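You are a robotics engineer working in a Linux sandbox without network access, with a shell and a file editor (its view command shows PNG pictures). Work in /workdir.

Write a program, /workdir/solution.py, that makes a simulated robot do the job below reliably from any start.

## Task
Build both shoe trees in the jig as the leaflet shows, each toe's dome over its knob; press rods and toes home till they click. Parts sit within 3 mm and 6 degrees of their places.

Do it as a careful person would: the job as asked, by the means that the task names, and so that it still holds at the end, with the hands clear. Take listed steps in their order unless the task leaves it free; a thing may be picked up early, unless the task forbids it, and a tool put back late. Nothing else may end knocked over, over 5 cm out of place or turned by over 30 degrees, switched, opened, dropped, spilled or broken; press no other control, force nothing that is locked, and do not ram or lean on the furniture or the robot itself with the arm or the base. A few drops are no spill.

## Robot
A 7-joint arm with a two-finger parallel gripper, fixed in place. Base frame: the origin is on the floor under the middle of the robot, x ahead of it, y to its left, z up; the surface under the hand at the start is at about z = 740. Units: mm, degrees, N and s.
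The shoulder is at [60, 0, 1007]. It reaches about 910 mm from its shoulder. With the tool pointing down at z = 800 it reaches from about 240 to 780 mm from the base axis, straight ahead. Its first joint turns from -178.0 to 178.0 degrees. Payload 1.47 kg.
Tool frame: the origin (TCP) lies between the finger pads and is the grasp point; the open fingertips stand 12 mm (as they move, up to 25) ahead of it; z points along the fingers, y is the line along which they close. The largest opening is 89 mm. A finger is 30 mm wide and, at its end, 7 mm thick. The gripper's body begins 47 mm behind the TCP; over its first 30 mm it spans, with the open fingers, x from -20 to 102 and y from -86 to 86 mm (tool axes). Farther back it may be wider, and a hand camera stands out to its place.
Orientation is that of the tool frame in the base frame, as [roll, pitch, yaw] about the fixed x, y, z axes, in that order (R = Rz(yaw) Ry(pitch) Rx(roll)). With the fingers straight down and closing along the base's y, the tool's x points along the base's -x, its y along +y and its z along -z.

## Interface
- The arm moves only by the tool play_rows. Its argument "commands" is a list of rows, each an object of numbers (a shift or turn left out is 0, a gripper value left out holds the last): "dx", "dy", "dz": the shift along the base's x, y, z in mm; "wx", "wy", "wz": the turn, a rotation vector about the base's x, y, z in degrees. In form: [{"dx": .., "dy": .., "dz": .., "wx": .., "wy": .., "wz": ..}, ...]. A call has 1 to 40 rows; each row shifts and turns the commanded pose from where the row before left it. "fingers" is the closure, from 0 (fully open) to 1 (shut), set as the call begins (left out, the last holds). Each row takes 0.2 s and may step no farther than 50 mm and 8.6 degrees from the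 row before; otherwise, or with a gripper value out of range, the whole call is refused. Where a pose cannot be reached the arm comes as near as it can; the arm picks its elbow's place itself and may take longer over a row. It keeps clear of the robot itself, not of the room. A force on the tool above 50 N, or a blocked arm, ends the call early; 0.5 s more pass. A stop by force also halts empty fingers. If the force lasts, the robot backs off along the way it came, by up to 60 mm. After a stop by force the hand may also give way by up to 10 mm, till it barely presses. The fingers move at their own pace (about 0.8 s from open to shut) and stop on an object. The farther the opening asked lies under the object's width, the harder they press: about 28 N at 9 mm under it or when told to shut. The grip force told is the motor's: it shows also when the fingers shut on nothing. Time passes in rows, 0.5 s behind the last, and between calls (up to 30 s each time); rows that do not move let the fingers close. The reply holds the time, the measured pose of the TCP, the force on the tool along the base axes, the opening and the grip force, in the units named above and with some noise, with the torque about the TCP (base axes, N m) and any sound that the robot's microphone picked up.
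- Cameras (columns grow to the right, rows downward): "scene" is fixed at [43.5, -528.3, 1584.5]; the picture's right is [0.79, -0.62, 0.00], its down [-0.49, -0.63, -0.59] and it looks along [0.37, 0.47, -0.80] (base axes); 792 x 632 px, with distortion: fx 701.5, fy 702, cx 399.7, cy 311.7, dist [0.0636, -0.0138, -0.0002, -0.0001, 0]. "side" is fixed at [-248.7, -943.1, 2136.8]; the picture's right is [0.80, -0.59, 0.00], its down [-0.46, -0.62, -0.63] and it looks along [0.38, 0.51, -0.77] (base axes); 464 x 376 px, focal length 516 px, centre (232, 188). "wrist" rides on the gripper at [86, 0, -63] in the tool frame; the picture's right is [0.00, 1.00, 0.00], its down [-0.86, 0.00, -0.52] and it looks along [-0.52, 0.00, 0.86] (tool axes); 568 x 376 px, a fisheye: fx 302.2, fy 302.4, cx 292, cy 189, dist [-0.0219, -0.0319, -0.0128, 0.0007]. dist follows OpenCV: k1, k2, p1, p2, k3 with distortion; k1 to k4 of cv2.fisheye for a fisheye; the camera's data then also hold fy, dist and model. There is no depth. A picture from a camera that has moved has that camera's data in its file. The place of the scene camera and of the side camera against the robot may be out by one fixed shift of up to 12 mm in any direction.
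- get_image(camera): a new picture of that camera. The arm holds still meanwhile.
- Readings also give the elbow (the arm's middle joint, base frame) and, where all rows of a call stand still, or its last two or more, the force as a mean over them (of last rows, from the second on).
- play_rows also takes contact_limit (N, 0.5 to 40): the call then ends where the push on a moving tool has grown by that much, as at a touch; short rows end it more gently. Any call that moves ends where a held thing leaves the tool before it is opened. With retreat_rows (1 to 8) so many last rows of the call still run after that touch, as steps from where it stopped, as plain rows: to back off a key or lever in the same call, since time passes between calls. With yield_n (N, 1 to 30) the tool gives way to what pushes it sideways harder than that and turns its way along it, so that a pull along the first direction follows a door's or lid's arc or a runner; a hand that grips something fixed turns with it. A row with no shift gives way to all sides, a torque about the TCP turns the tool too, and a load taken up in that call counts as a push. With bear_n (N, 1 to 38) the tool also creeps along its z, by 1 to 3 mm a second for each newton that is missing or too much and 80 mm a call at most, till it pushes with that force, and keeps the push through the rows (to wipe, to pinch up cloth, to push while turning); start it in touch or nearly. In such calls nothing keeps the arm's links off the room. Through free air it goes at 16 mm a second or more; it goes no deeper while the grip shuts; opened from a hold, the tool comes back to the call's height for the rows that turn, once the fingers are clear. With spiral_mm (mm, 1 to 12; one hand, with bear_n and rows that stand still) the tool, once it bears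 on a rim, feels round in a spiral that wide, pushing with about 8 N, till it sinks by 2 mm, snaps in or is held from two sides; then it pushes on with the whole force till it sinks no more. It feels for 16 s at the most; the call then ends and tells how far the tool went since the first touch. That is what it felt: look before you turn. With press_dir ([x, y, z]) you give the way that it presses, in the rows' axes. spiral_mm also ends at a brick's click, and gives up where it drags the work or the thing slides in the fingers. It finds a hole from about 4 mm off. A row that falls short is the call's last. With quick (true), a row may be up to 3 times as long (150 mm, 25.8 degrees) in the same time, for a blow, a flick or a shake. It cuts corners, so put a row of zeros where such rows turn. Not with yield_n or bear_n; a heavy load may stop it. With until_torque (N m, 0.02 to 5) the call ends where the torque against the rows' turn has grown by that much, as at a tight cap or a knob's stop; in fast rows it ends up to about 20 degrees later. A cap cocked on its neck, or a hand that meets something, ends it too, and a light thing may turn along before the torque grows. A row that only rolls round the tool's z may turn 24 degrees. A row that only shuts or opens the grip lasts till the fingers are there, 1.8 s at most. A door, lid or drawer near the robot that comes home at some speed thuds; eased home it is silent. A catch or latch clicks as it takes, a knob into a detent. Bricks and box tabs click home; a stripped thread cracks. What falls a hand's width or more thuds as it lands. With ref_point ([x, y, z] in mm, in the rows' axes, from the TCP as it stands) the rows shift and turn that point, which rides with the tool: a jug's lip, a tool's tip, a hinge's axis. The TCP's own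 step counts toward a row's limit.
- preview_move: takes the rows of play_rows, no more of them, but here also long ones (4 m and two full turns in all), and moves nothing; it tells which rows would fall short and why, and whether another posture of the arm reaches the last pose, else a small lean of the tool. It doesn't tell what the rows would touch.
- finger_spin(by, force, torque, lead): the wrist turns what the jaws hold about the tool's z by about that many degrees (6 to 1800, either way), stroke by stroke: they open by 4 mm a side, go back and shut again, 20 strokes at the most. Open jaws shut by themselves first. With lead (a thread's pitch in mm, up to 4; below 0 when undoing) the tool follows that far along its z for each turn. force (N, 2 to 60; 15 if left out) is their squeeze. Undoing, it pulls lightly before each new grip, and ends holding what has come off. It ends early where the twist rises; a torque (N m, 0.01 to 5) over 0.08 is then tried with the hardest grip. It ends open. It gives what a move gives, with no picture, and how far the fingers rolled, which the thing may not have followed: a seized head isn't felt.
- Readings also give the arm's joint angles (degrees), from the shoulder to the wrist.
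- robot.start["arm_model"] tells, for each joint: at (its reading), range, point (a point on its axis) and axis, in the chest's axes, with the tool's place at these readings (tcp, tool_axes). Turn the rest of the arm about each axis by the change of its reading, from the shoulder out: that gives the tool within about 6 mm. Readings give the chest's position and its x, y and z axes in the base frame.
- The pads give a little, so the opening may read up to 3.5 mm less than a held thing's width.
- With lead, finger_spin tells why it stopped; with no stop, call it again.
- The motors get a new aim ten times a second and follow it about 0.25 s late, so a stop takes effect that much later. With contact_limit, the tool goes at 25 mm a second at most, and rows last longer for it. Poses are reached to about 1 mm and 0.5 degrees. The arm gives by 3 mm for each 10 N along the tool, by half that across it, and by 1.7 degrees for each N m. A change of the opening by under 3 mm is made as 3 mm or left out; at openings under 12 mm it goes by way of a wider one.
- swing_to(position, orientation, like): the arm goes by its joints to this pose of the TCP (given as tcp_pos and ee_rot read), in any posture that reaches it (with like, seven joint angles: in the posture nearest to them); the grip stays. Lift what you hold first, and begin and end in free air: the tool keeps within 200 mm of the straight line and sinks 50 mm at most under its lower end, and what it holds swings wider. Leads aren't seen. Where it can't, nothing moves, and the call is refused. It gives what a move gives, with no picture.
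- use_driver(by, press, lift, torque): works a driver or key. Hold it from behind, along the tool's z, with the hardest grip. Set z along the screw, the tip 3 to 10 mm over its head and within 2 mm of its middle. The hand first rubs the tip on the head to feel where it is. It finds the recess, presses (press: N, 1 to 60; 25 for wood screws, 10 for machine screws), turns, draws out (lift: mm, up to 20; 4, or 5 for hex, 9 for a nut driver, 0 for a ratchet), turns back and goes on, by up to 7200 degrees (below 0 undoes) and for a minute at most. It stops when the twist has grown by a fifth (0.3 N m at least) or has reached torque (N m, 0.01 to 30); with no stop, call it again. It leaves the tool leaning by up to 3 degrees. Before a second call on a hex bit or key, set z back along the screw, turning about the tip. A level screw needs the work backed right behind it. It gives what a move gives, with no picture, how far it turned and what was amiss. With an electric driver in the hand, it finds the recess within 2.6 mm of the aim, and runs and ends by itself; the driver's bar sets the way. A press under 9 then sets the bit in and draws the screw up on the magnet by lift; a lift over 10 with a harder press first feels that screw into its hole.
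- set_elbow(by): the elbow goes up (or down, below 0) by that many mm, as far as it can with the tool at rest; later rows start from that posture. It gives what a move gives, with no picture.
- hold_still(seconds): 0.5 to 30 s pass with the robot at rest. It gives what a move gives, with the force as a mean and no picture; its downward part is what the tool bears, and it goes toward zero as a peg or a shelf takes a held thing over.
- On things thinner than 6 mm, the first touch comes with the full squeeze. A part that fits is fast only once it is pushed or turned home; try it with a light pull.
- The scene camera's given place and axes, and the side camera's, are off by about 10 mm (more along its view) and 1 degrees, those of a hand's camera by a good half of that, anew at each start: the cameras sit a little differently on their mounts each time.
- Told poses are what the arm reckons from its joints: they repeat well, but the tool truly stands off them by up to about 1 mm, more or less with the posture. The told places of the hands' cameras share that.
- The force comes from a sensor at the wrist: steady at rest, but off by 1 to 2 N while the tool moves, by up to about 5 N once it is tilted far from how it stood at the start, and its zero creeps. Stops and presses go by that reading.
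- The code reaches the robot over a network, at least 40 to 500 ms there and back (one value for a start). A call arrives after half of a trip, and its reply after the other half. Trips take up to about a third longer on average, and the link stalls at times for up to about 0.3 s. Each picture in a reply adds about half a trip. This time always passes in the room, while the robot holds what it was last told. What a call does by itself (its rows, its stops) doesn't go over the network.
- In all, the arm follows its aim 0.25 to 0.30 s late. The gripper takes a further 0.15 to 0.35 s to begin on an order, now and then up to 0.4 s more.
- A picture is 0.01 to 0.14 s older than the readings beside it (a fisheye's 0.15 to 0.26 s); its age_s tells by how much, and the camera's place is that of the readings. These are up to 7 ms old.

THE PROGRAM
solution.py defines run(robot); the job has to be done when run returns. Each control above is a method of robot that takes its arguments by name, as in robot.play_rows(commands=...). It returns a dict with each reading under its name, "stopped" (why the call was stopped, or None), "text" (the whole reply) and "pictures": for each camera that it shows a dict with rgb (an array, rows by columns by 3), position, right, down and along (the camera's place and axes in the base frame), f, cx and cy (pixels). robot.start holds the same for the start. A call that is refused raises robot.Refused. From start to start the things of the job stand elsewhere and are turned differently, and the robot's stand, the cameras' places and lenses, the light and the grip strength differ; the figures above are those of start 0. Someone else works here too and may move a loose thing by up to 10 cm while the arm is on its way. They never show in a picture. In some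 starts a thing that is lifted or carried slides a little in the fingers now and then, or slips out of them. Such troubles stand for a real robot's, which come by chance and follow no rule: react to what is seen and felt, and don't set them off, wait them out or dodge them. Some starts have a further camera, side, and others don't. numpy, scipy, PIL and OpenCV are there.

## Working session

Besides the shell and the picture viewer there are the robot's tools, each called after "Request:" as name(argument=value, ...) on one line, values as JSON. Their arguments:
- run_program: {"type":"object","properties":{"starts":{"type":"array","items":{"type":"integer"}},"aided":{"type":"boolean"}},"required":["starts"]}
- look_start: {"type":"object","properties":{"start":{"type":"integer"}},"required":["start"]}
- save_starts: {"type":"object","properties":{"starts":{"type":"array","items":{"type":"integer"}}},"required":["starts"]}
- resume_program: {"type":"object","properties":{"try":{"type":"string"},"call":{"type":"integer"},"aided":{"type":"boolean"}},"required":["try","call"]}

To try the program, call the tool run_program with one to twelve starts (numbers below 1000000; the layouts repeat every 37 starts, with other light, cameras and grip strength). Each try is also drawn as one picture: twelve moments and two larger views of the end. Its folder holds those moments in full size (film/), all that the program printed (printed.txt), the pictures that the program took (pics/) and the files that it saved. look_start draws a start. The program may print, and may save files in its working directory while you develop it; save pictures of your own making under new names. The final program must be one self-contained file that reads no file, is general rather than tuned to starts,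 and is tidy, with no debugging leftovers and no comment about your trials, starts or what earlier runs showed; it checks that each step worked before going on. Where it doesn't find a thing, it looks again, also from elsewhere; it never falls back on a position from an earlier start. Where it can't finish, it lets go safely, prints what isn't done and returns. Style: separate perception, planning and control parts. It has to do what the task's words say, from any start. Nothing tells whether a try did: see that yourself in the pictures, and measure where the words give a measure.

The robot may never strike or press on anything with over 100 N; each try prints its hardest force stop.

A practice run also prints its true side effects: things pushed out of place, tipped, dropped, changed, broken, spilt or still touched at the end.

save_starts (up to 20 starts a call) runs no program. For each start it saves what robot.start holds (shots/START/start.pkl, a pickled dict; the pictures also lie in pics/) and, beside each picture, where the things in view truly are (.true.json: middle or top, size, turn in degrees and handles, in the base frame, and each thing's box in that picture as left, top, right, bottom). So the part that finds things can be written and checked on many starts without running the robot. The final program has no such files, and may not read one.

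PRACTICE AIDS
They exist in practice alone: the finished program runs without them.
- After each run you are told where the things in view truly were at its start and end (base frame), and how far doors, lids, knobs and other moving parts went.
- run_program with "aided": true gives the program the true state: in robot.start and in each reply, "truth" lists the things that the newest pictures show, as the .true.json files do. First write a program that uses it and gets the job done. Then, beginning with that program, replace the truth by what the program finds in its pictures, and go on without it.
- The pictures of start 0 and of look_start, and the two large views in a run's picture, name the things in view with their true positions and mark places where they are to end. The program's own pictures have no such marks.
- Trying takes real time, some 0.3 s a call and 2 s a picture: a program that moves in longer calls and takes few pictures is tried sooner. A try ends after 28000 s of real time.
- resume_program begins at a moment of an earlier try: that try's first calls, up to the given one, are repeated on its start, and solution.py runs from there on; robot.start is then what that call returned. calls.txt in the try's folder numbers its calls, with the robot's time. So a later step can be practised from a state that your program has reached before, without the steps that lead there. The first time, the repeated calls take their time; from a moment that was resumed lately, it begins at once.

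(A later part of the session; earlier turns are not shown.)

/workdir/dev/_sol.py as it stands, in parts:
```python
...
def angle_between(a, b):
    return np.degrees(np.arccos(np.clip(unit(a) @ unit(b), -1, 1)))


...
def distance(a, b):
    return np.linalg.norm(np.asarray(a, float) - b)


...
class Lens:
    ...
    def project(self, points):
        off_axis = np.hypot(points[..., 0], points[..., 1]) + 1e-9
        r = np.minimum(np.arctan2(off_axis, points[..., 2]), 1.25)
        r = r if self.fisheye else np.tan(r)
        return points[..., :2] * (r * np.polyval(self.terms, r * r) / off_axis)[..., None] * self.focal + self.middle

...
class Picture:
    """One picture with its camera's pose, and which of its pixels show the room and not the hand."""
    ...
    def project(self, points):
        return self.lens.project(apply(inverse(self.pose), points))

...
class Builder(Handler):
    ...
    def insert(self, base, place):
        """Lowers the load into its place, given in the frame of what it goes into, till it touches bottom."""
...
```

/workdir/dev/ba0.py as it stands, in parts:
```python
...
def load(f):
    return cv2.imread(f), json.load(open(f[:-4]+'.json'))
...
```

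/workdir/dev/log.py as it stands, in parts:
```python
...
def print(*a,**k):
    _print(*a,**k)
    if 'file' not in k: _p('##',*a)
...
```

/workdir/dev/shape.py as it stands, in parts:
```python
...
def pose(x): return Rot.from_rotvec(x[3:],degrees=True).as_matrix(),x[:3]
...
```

View /workdir/runs/049_start277/film.png

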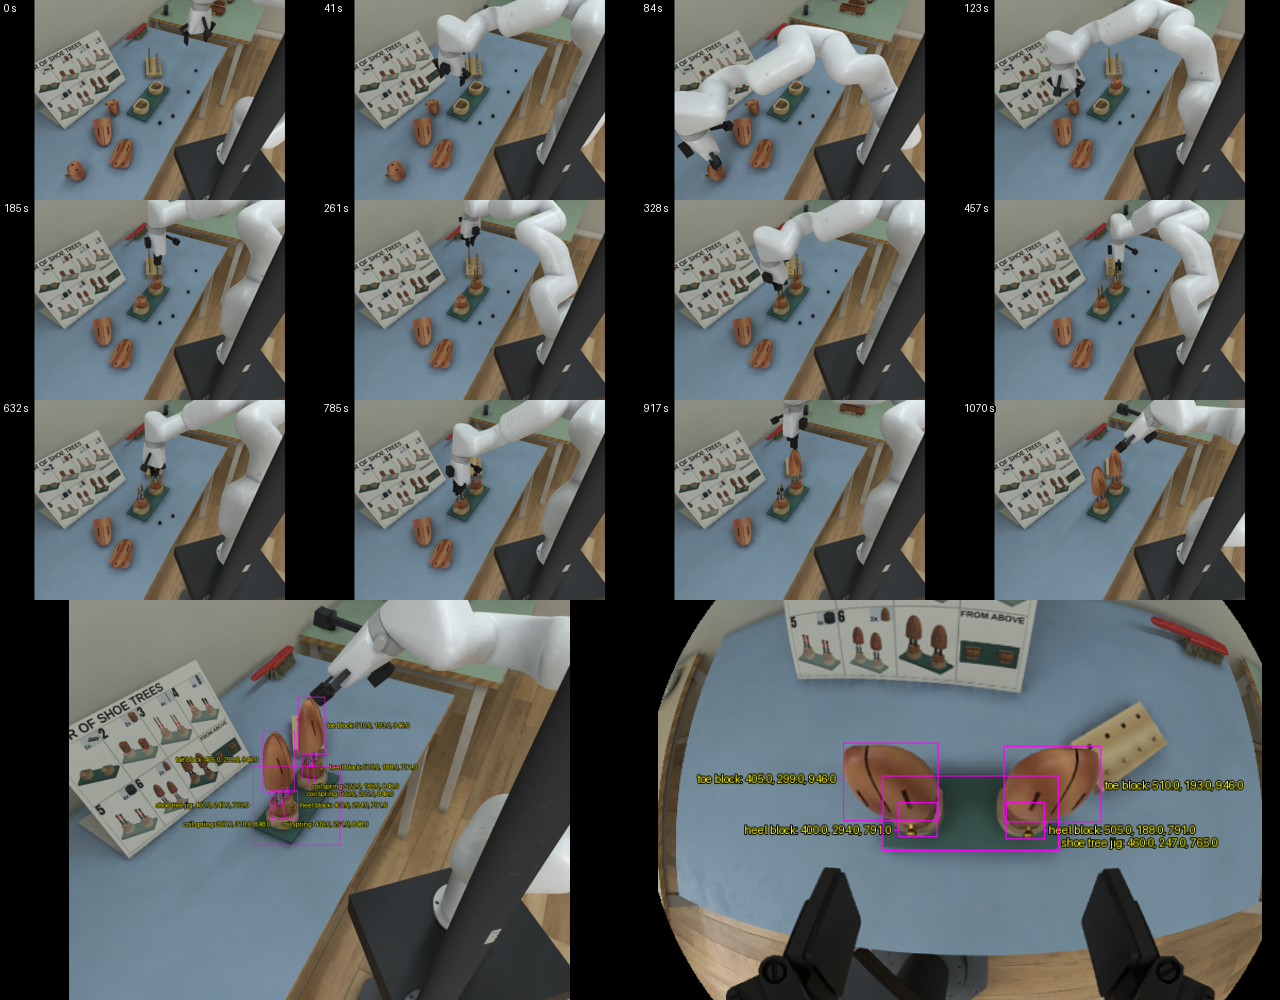

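```bash
cd /workdir; ls runs/049_start277 runs/049_start277/film; ls runs/049_start277/pics | tail -5; ls runs/049_start277/pics | wc -l; tail -5 runs/049_start277/calls.txt | cut -c1-200; cat runs/049_start283/printed.txt
```

```text
runs/049_start277:
calls.txt
film
film.png
pics
printed.txt
solution.py

runs/049_start277/film:
00_0s.png
01_41s.png
02_84s.png
03_123s.png
04_185s.png
05_261s.png
06_328s.png
07_457s.png
08_632s.png
09_785s.png
10_917s.png
11_1070s.png
580_wrist.png
595_wrist.json
595_wrist.png
596_wrist.json
596_wrist.png
236
539 1063.9 s play_rows
540 1064.1 s get_image
541 1064.5 s get_image
542 1067.1 s play_rows
543 1069.5 s play_rows
Trouble with a heel: it slipped in the fingers.
Trouble with a rod: it slipped in the fingers.
Trouble with a ferrule: it slipped in the fingers.
Trouble with a toe: it did not stay between the fingers.
Both shoe trees are built.
```

```bash
cd /workdir; cat > /tmp/sheet.py <<'E'
import glob,sys,cv2,numpy as np
tiles=[]
for d in sorted(glob.glob(f'/workdir/runs/{sys.argv[1]}_start*')):
    im=cv2.imread(sorted(glob.glob(d+'/film/*.png'))[-1]); a=im.astype(float)+4
    b,g,r=a[...,0],a[...,1],a[...,2]
    im0=cv2.imread(sorted(glob.glob(d+'/film/*.png'))[0]).astype(float)+4
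    m=((r/g>1.45)&(r/b>1.8)&(np.abs(im0-a).sum(2)>50)).astype(np.uint8)
    m=cv2.morphologyEx(m,cv2.MORPH_OPEN,np.ones((5,5),np.uint8))
    n,lab,st,c=cv2.connectedComponentsWithStats(cv2.dilate(m,np.ones((41,41),np.uint8)))
    k=1+np.argmax(st[1:,4]); x,y=c[k].astype(int)
    p=cv2.copyMakeBorder(im,200,200,200,200,cv2.BORDER_CONSTANT)
    t=cv2.resize(p[y+200-100:y+200+130,x+200-90:x+200+90],None,fx=2,fy=2,interpolation=cv2.INTER_CUBIC)
    t=np.clip(t*1.25,0,255).astype(np.uint8)
    cv2.putText(t,d[-3:],(5,22),0,0.8,(0,255,255),2); tiles.append(t)
while len(tiles)%5: tiles.append(tiles[0]*0)
cv2.imwrite('/workdir/out/ends.png',np.vstack([np.hstack(tiles[i:i+5]) for i in range(0,len(tiles),5)]))
E
python3 /tmp/sheet.py 049
```

```text
(no output)
```

View /workdir/out/ends.png

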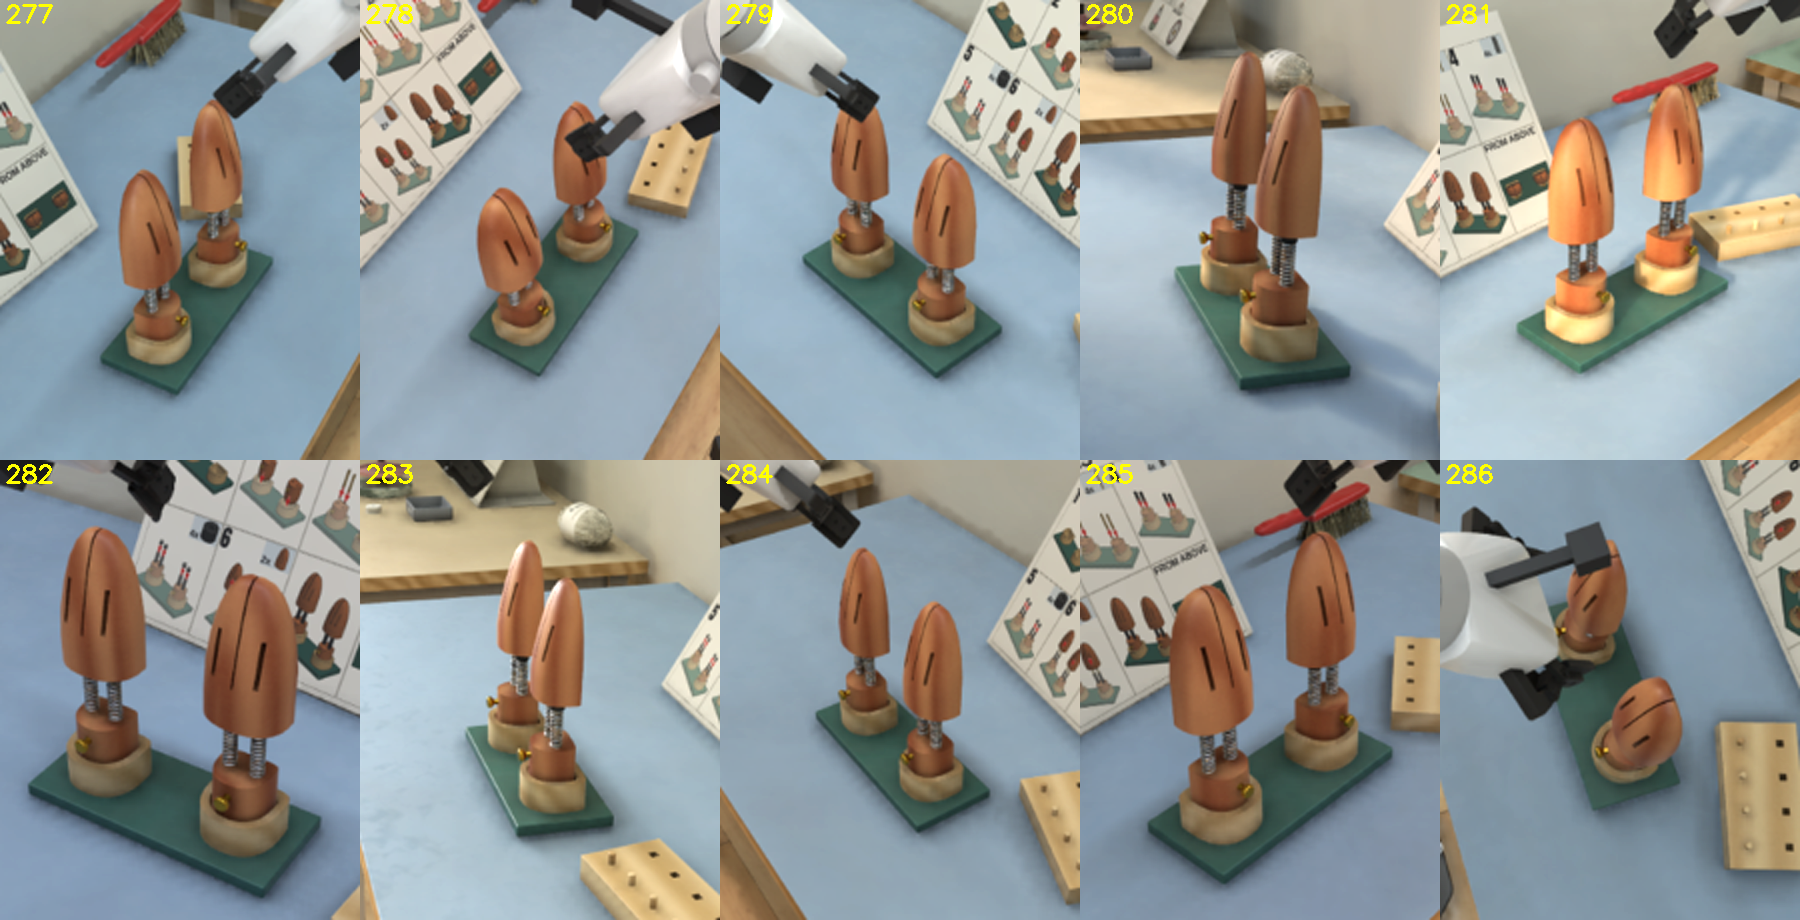

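```bash
cd /workdir; cmp solution.py /tmp/final_v1.py && echo same; cmp solution.py runs/049_start277/solution.py && echo same_as_run; cat runs/049_start277/pics/596_wrist.json | head -c 700; echo; for s in 277 278 279 280 281 282 283 284 285 286; do echo $s $(ls runs/049_start$s/film | tr '\n' ' '); done
```

```text
same
same_as_run
{"position": [473.8, 367.6, 1147.4], "right": [0.7129, -0.7013, 0.001], "down": [-0.6006, -0.6098, 0.5172], "along": [-0.3621, -0.3692, -0.8559], "f": 302.2, "cx": 292.0, "cy": 189.0, "fy": 302.4, "dist": [-0.0219, -0.0319, -0.0128, 0.0007], "model": "fisheye", "age_s": 0.209}
277 00_0s.png 01_41s.png 02_84s.png 03_123s.png 04_185s.png 05_261s.png 06_328s.png 07_457s.png 08_632s.png 09_785s.png 10_917s.png 11_1070s.png
278 00_0s.png 01_40s.png 02_79s.png 03_121s.png 04_178s.png 05_254s.png 06_316s.png 07_443s.png 08_614s.png 09_767s.png 10_897s.png 11_1011s.png
279 00_0s.png 01_40s.png 02_74s.png 03_113s.png 04_159s.png 05_226s.png 06_345s.png 07_481s.png 08_633s.png 09_745s.png 10_874s.png 11_975s.png
280 00_0s.png 01_40s.png 02_65s.png 03_105s.png 04_153s.png 05_218s.png 06_274s.png 07_380s.png 08_532s.png 09_694s.png 10_776s.png 11_907s.png
281 00_0s.png 01_34s.png 02_69s.png 03_113s.png 04_160s.png 05_228s.png 06_356s.png 07_498s.png 08_647s.png 09_759s.png 10_889s.png 11_996s.png
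282 00_0s.png 01_44s.png 02_69s.png 03_111s.png 04_163s.png 05_230s.png 06_295s.png 07_410s.png 08_571s.png 09_745s.png 10_831s.png 11_935s.png
283 00_0s.png 01_35s.png 02_71s.png 03_126s.png 04_188s.png 05_270s.png 06_375s.png 07_517s.png 08_675s.png 09_831s.png 10_977s.png 11_1108s.png
284 00_0s.png 01_43s.png 02_70s.png 03_109s.png 04_158s.png 05_227s.png 06_282s.png 07_393s.png 08_550s.png 09_720s.png 10_803s.png 11_925s.png
285 00_0s.png 01_46s.png 02_80s.png 03_117s.png 04_173s.png 05_248s.png 06_388s.png 07_540s.png 08_707s.png 09_827s.png 10_968s.png 11_1134s.png
286 00_0s.png 01_37s.png 02_65s.png 03_104s.png 04_148s.png 05_216s.png 06_275s.png 07_382s.png 08_530s.png 09_706s.png 10_788s.png 11_910s.png
```

```bash
cd /workdir; cat > /tmp/ferr.py <<'E'
import glob,sys,json,cv2,numpy as np
sys.path.insert(0,'/workdir'); from solution import *
R={277:[((416,291),(397,310)),((522,185),(502,205))],278:[((381,398),(361,417)),((467,311),(487,292))],
279:[((326,453),(346,432)),((451,326),(432,347))],280:[((381,397),(361,417)),((487,292),(467,312))],
282:[((397,310),(416,291)),((523,185),(504,204))],284:[((501,-260),(500,-288)),((499,-140),(500,-111))]}
rows=[]
for s,heels in R.items():
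    P=[]
    for f in sorted(glob.glob(f'/workdir/runs/049_start{s}/pics/*_wrist.png')):
        d=json.load(open(f[:-3]+'json')); P.append((f,d))
    col=[]
    for pair in heels:
        pts=np.array([(*p,877.) for p in pair]); best=None
        for f,d in P:
            if distance(d['position'],pts.mean(0))>230: continue
            im=cv2.imread(f); d=dict(d,rgb=im[...,::-1]); p=Picture(d)
            if angle_between(pts.mean(0)-p.eye,p.pose[:3,2])>30: continue
            px=p.project(pts).round().astype(int)
            dark=min((im[y-14:y+14,x-14:x+14].max(2)<60).mean() for x,y in px)
            if dark>0.12: best=(f,im,px.mean(0).astype(int))
        if best is None: col.append(np.zeros((300,300,3),np.uint8)); continue
        f,im,(x,y)=best; im=cv2.copyMakeBorder(im,80,80,80,80,cv2.BORDER_CONSTANT)
        t=cv2.resize(im[y+5:y+155,x+5:x+155],None,fx=2,fy=2,interpolation=cv2.INTER_CUBIC); t=np.clip(t*1.3,0,255).astype(np.uint8)
        cv2.putText(t,f"{s} #{f.split('/')[-1][:3]}",(5,22),0,0.7,(0,255,255),2); col.append(t)
    rows.append(np.vstack(col))
cv2.imwrite('/workdir/out/ferr.png',np.hstack(rows))
E
python3 /tmp/ferr.py
```

```text
(no output)
```

View /workdir/out/ferr.png

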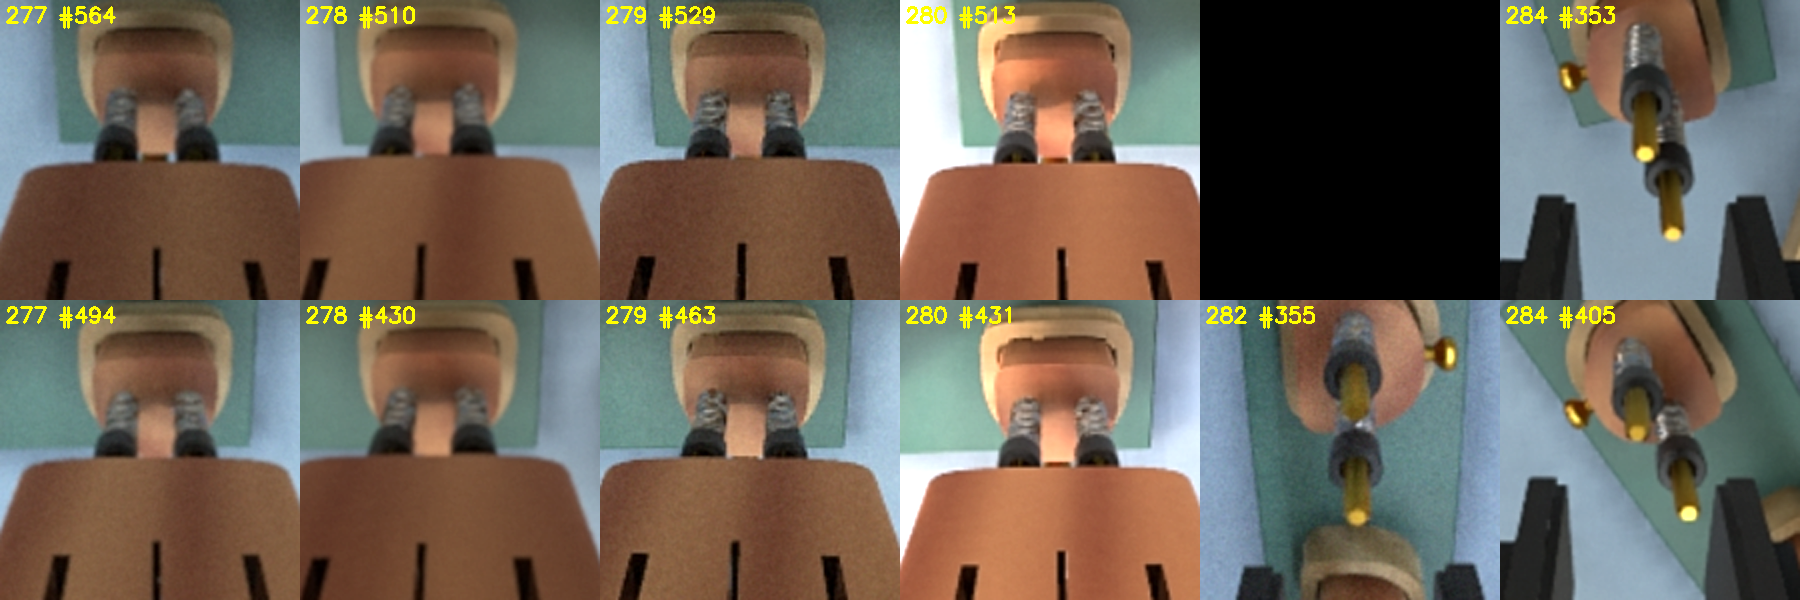

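```bash
cd /workdir; sed -i 's/^R={.*$/R={282:[((397,310),(416,291)),((523,185),(504,204))]}/; /^279:/d; /^282:/d; s/<60).mean/<95).mean/' /tmp/ferr.py; python3 /tmp/ferr.py; cp out/ferr.png out/ferr282.png
```

```text
(no output)
```

View /workdir/out/ferr282.png

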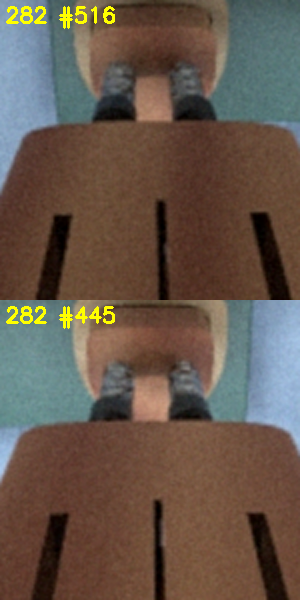

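View /workdir/runs/049_start283/film.png

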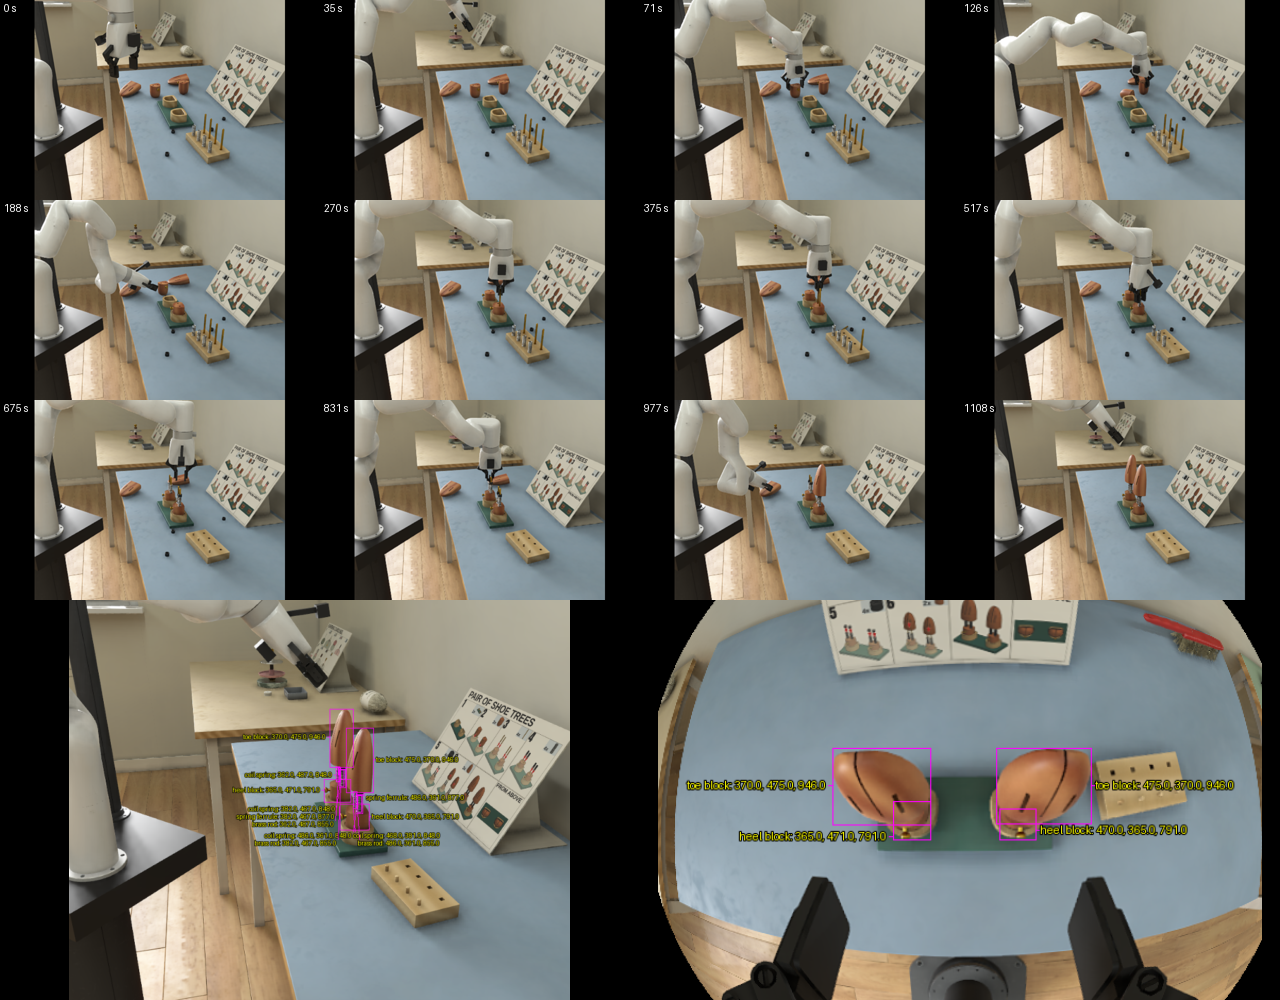

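```bash
cd /workdir; cmp solution.py runs/049_start286/solution.py && echo "identical to the tested file"; python3 - <<'E'
import ast,re
s=open('solution.py').read(); t=ast.parse(s)
names=[n.name for n in ast.walk(t) if isinstance(n,(ast.FunctionDef,ast.ClassDef))]
names+=[x.id for n in t.body if isinstance(n,ast.Assign) for g in n.targets for x in ast.walk(g) if isinstance(x,ast.Name)]
print('unused:',[n for n in set(names) if not n.startswith('__') and n!='run' and len(re.findall(r'\b'+n+r'\b',s))<2])
E
grep -n "print(" solution.py; grep -niE "#.*(trial|start [0-9]|debug|todo|earlier run)|open\(|pickle|truth|sleep" solution.py; grep -c "Trouble" runs/049_start*/printed.txt
```

```text
identical to the tested file
unused: []
2127:                print(f'Trouble with a {shape.name}: {trouble}.')
2177:        print(f'Stopped, as {trouble}. Not done: the {", ".join(shape.name + "s" for shape in undone)}.')
2179:        print('Both shoe trees are built.')
runs/049_start277/printed.txt:1
runs/049_start278/printed.txt:0
runs/049_start279/printed.txt:1
runs/049_start280/printed.txt:0
runs/049_start281/printed.txt:1
runs/049_start282/printed.txt:0
runs/049_start283/printed.txt:4
runs/049_start284/printed.txt:0
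runs/049_start285/printed.txt:0
runs/049_start286/printed.txt:0
```

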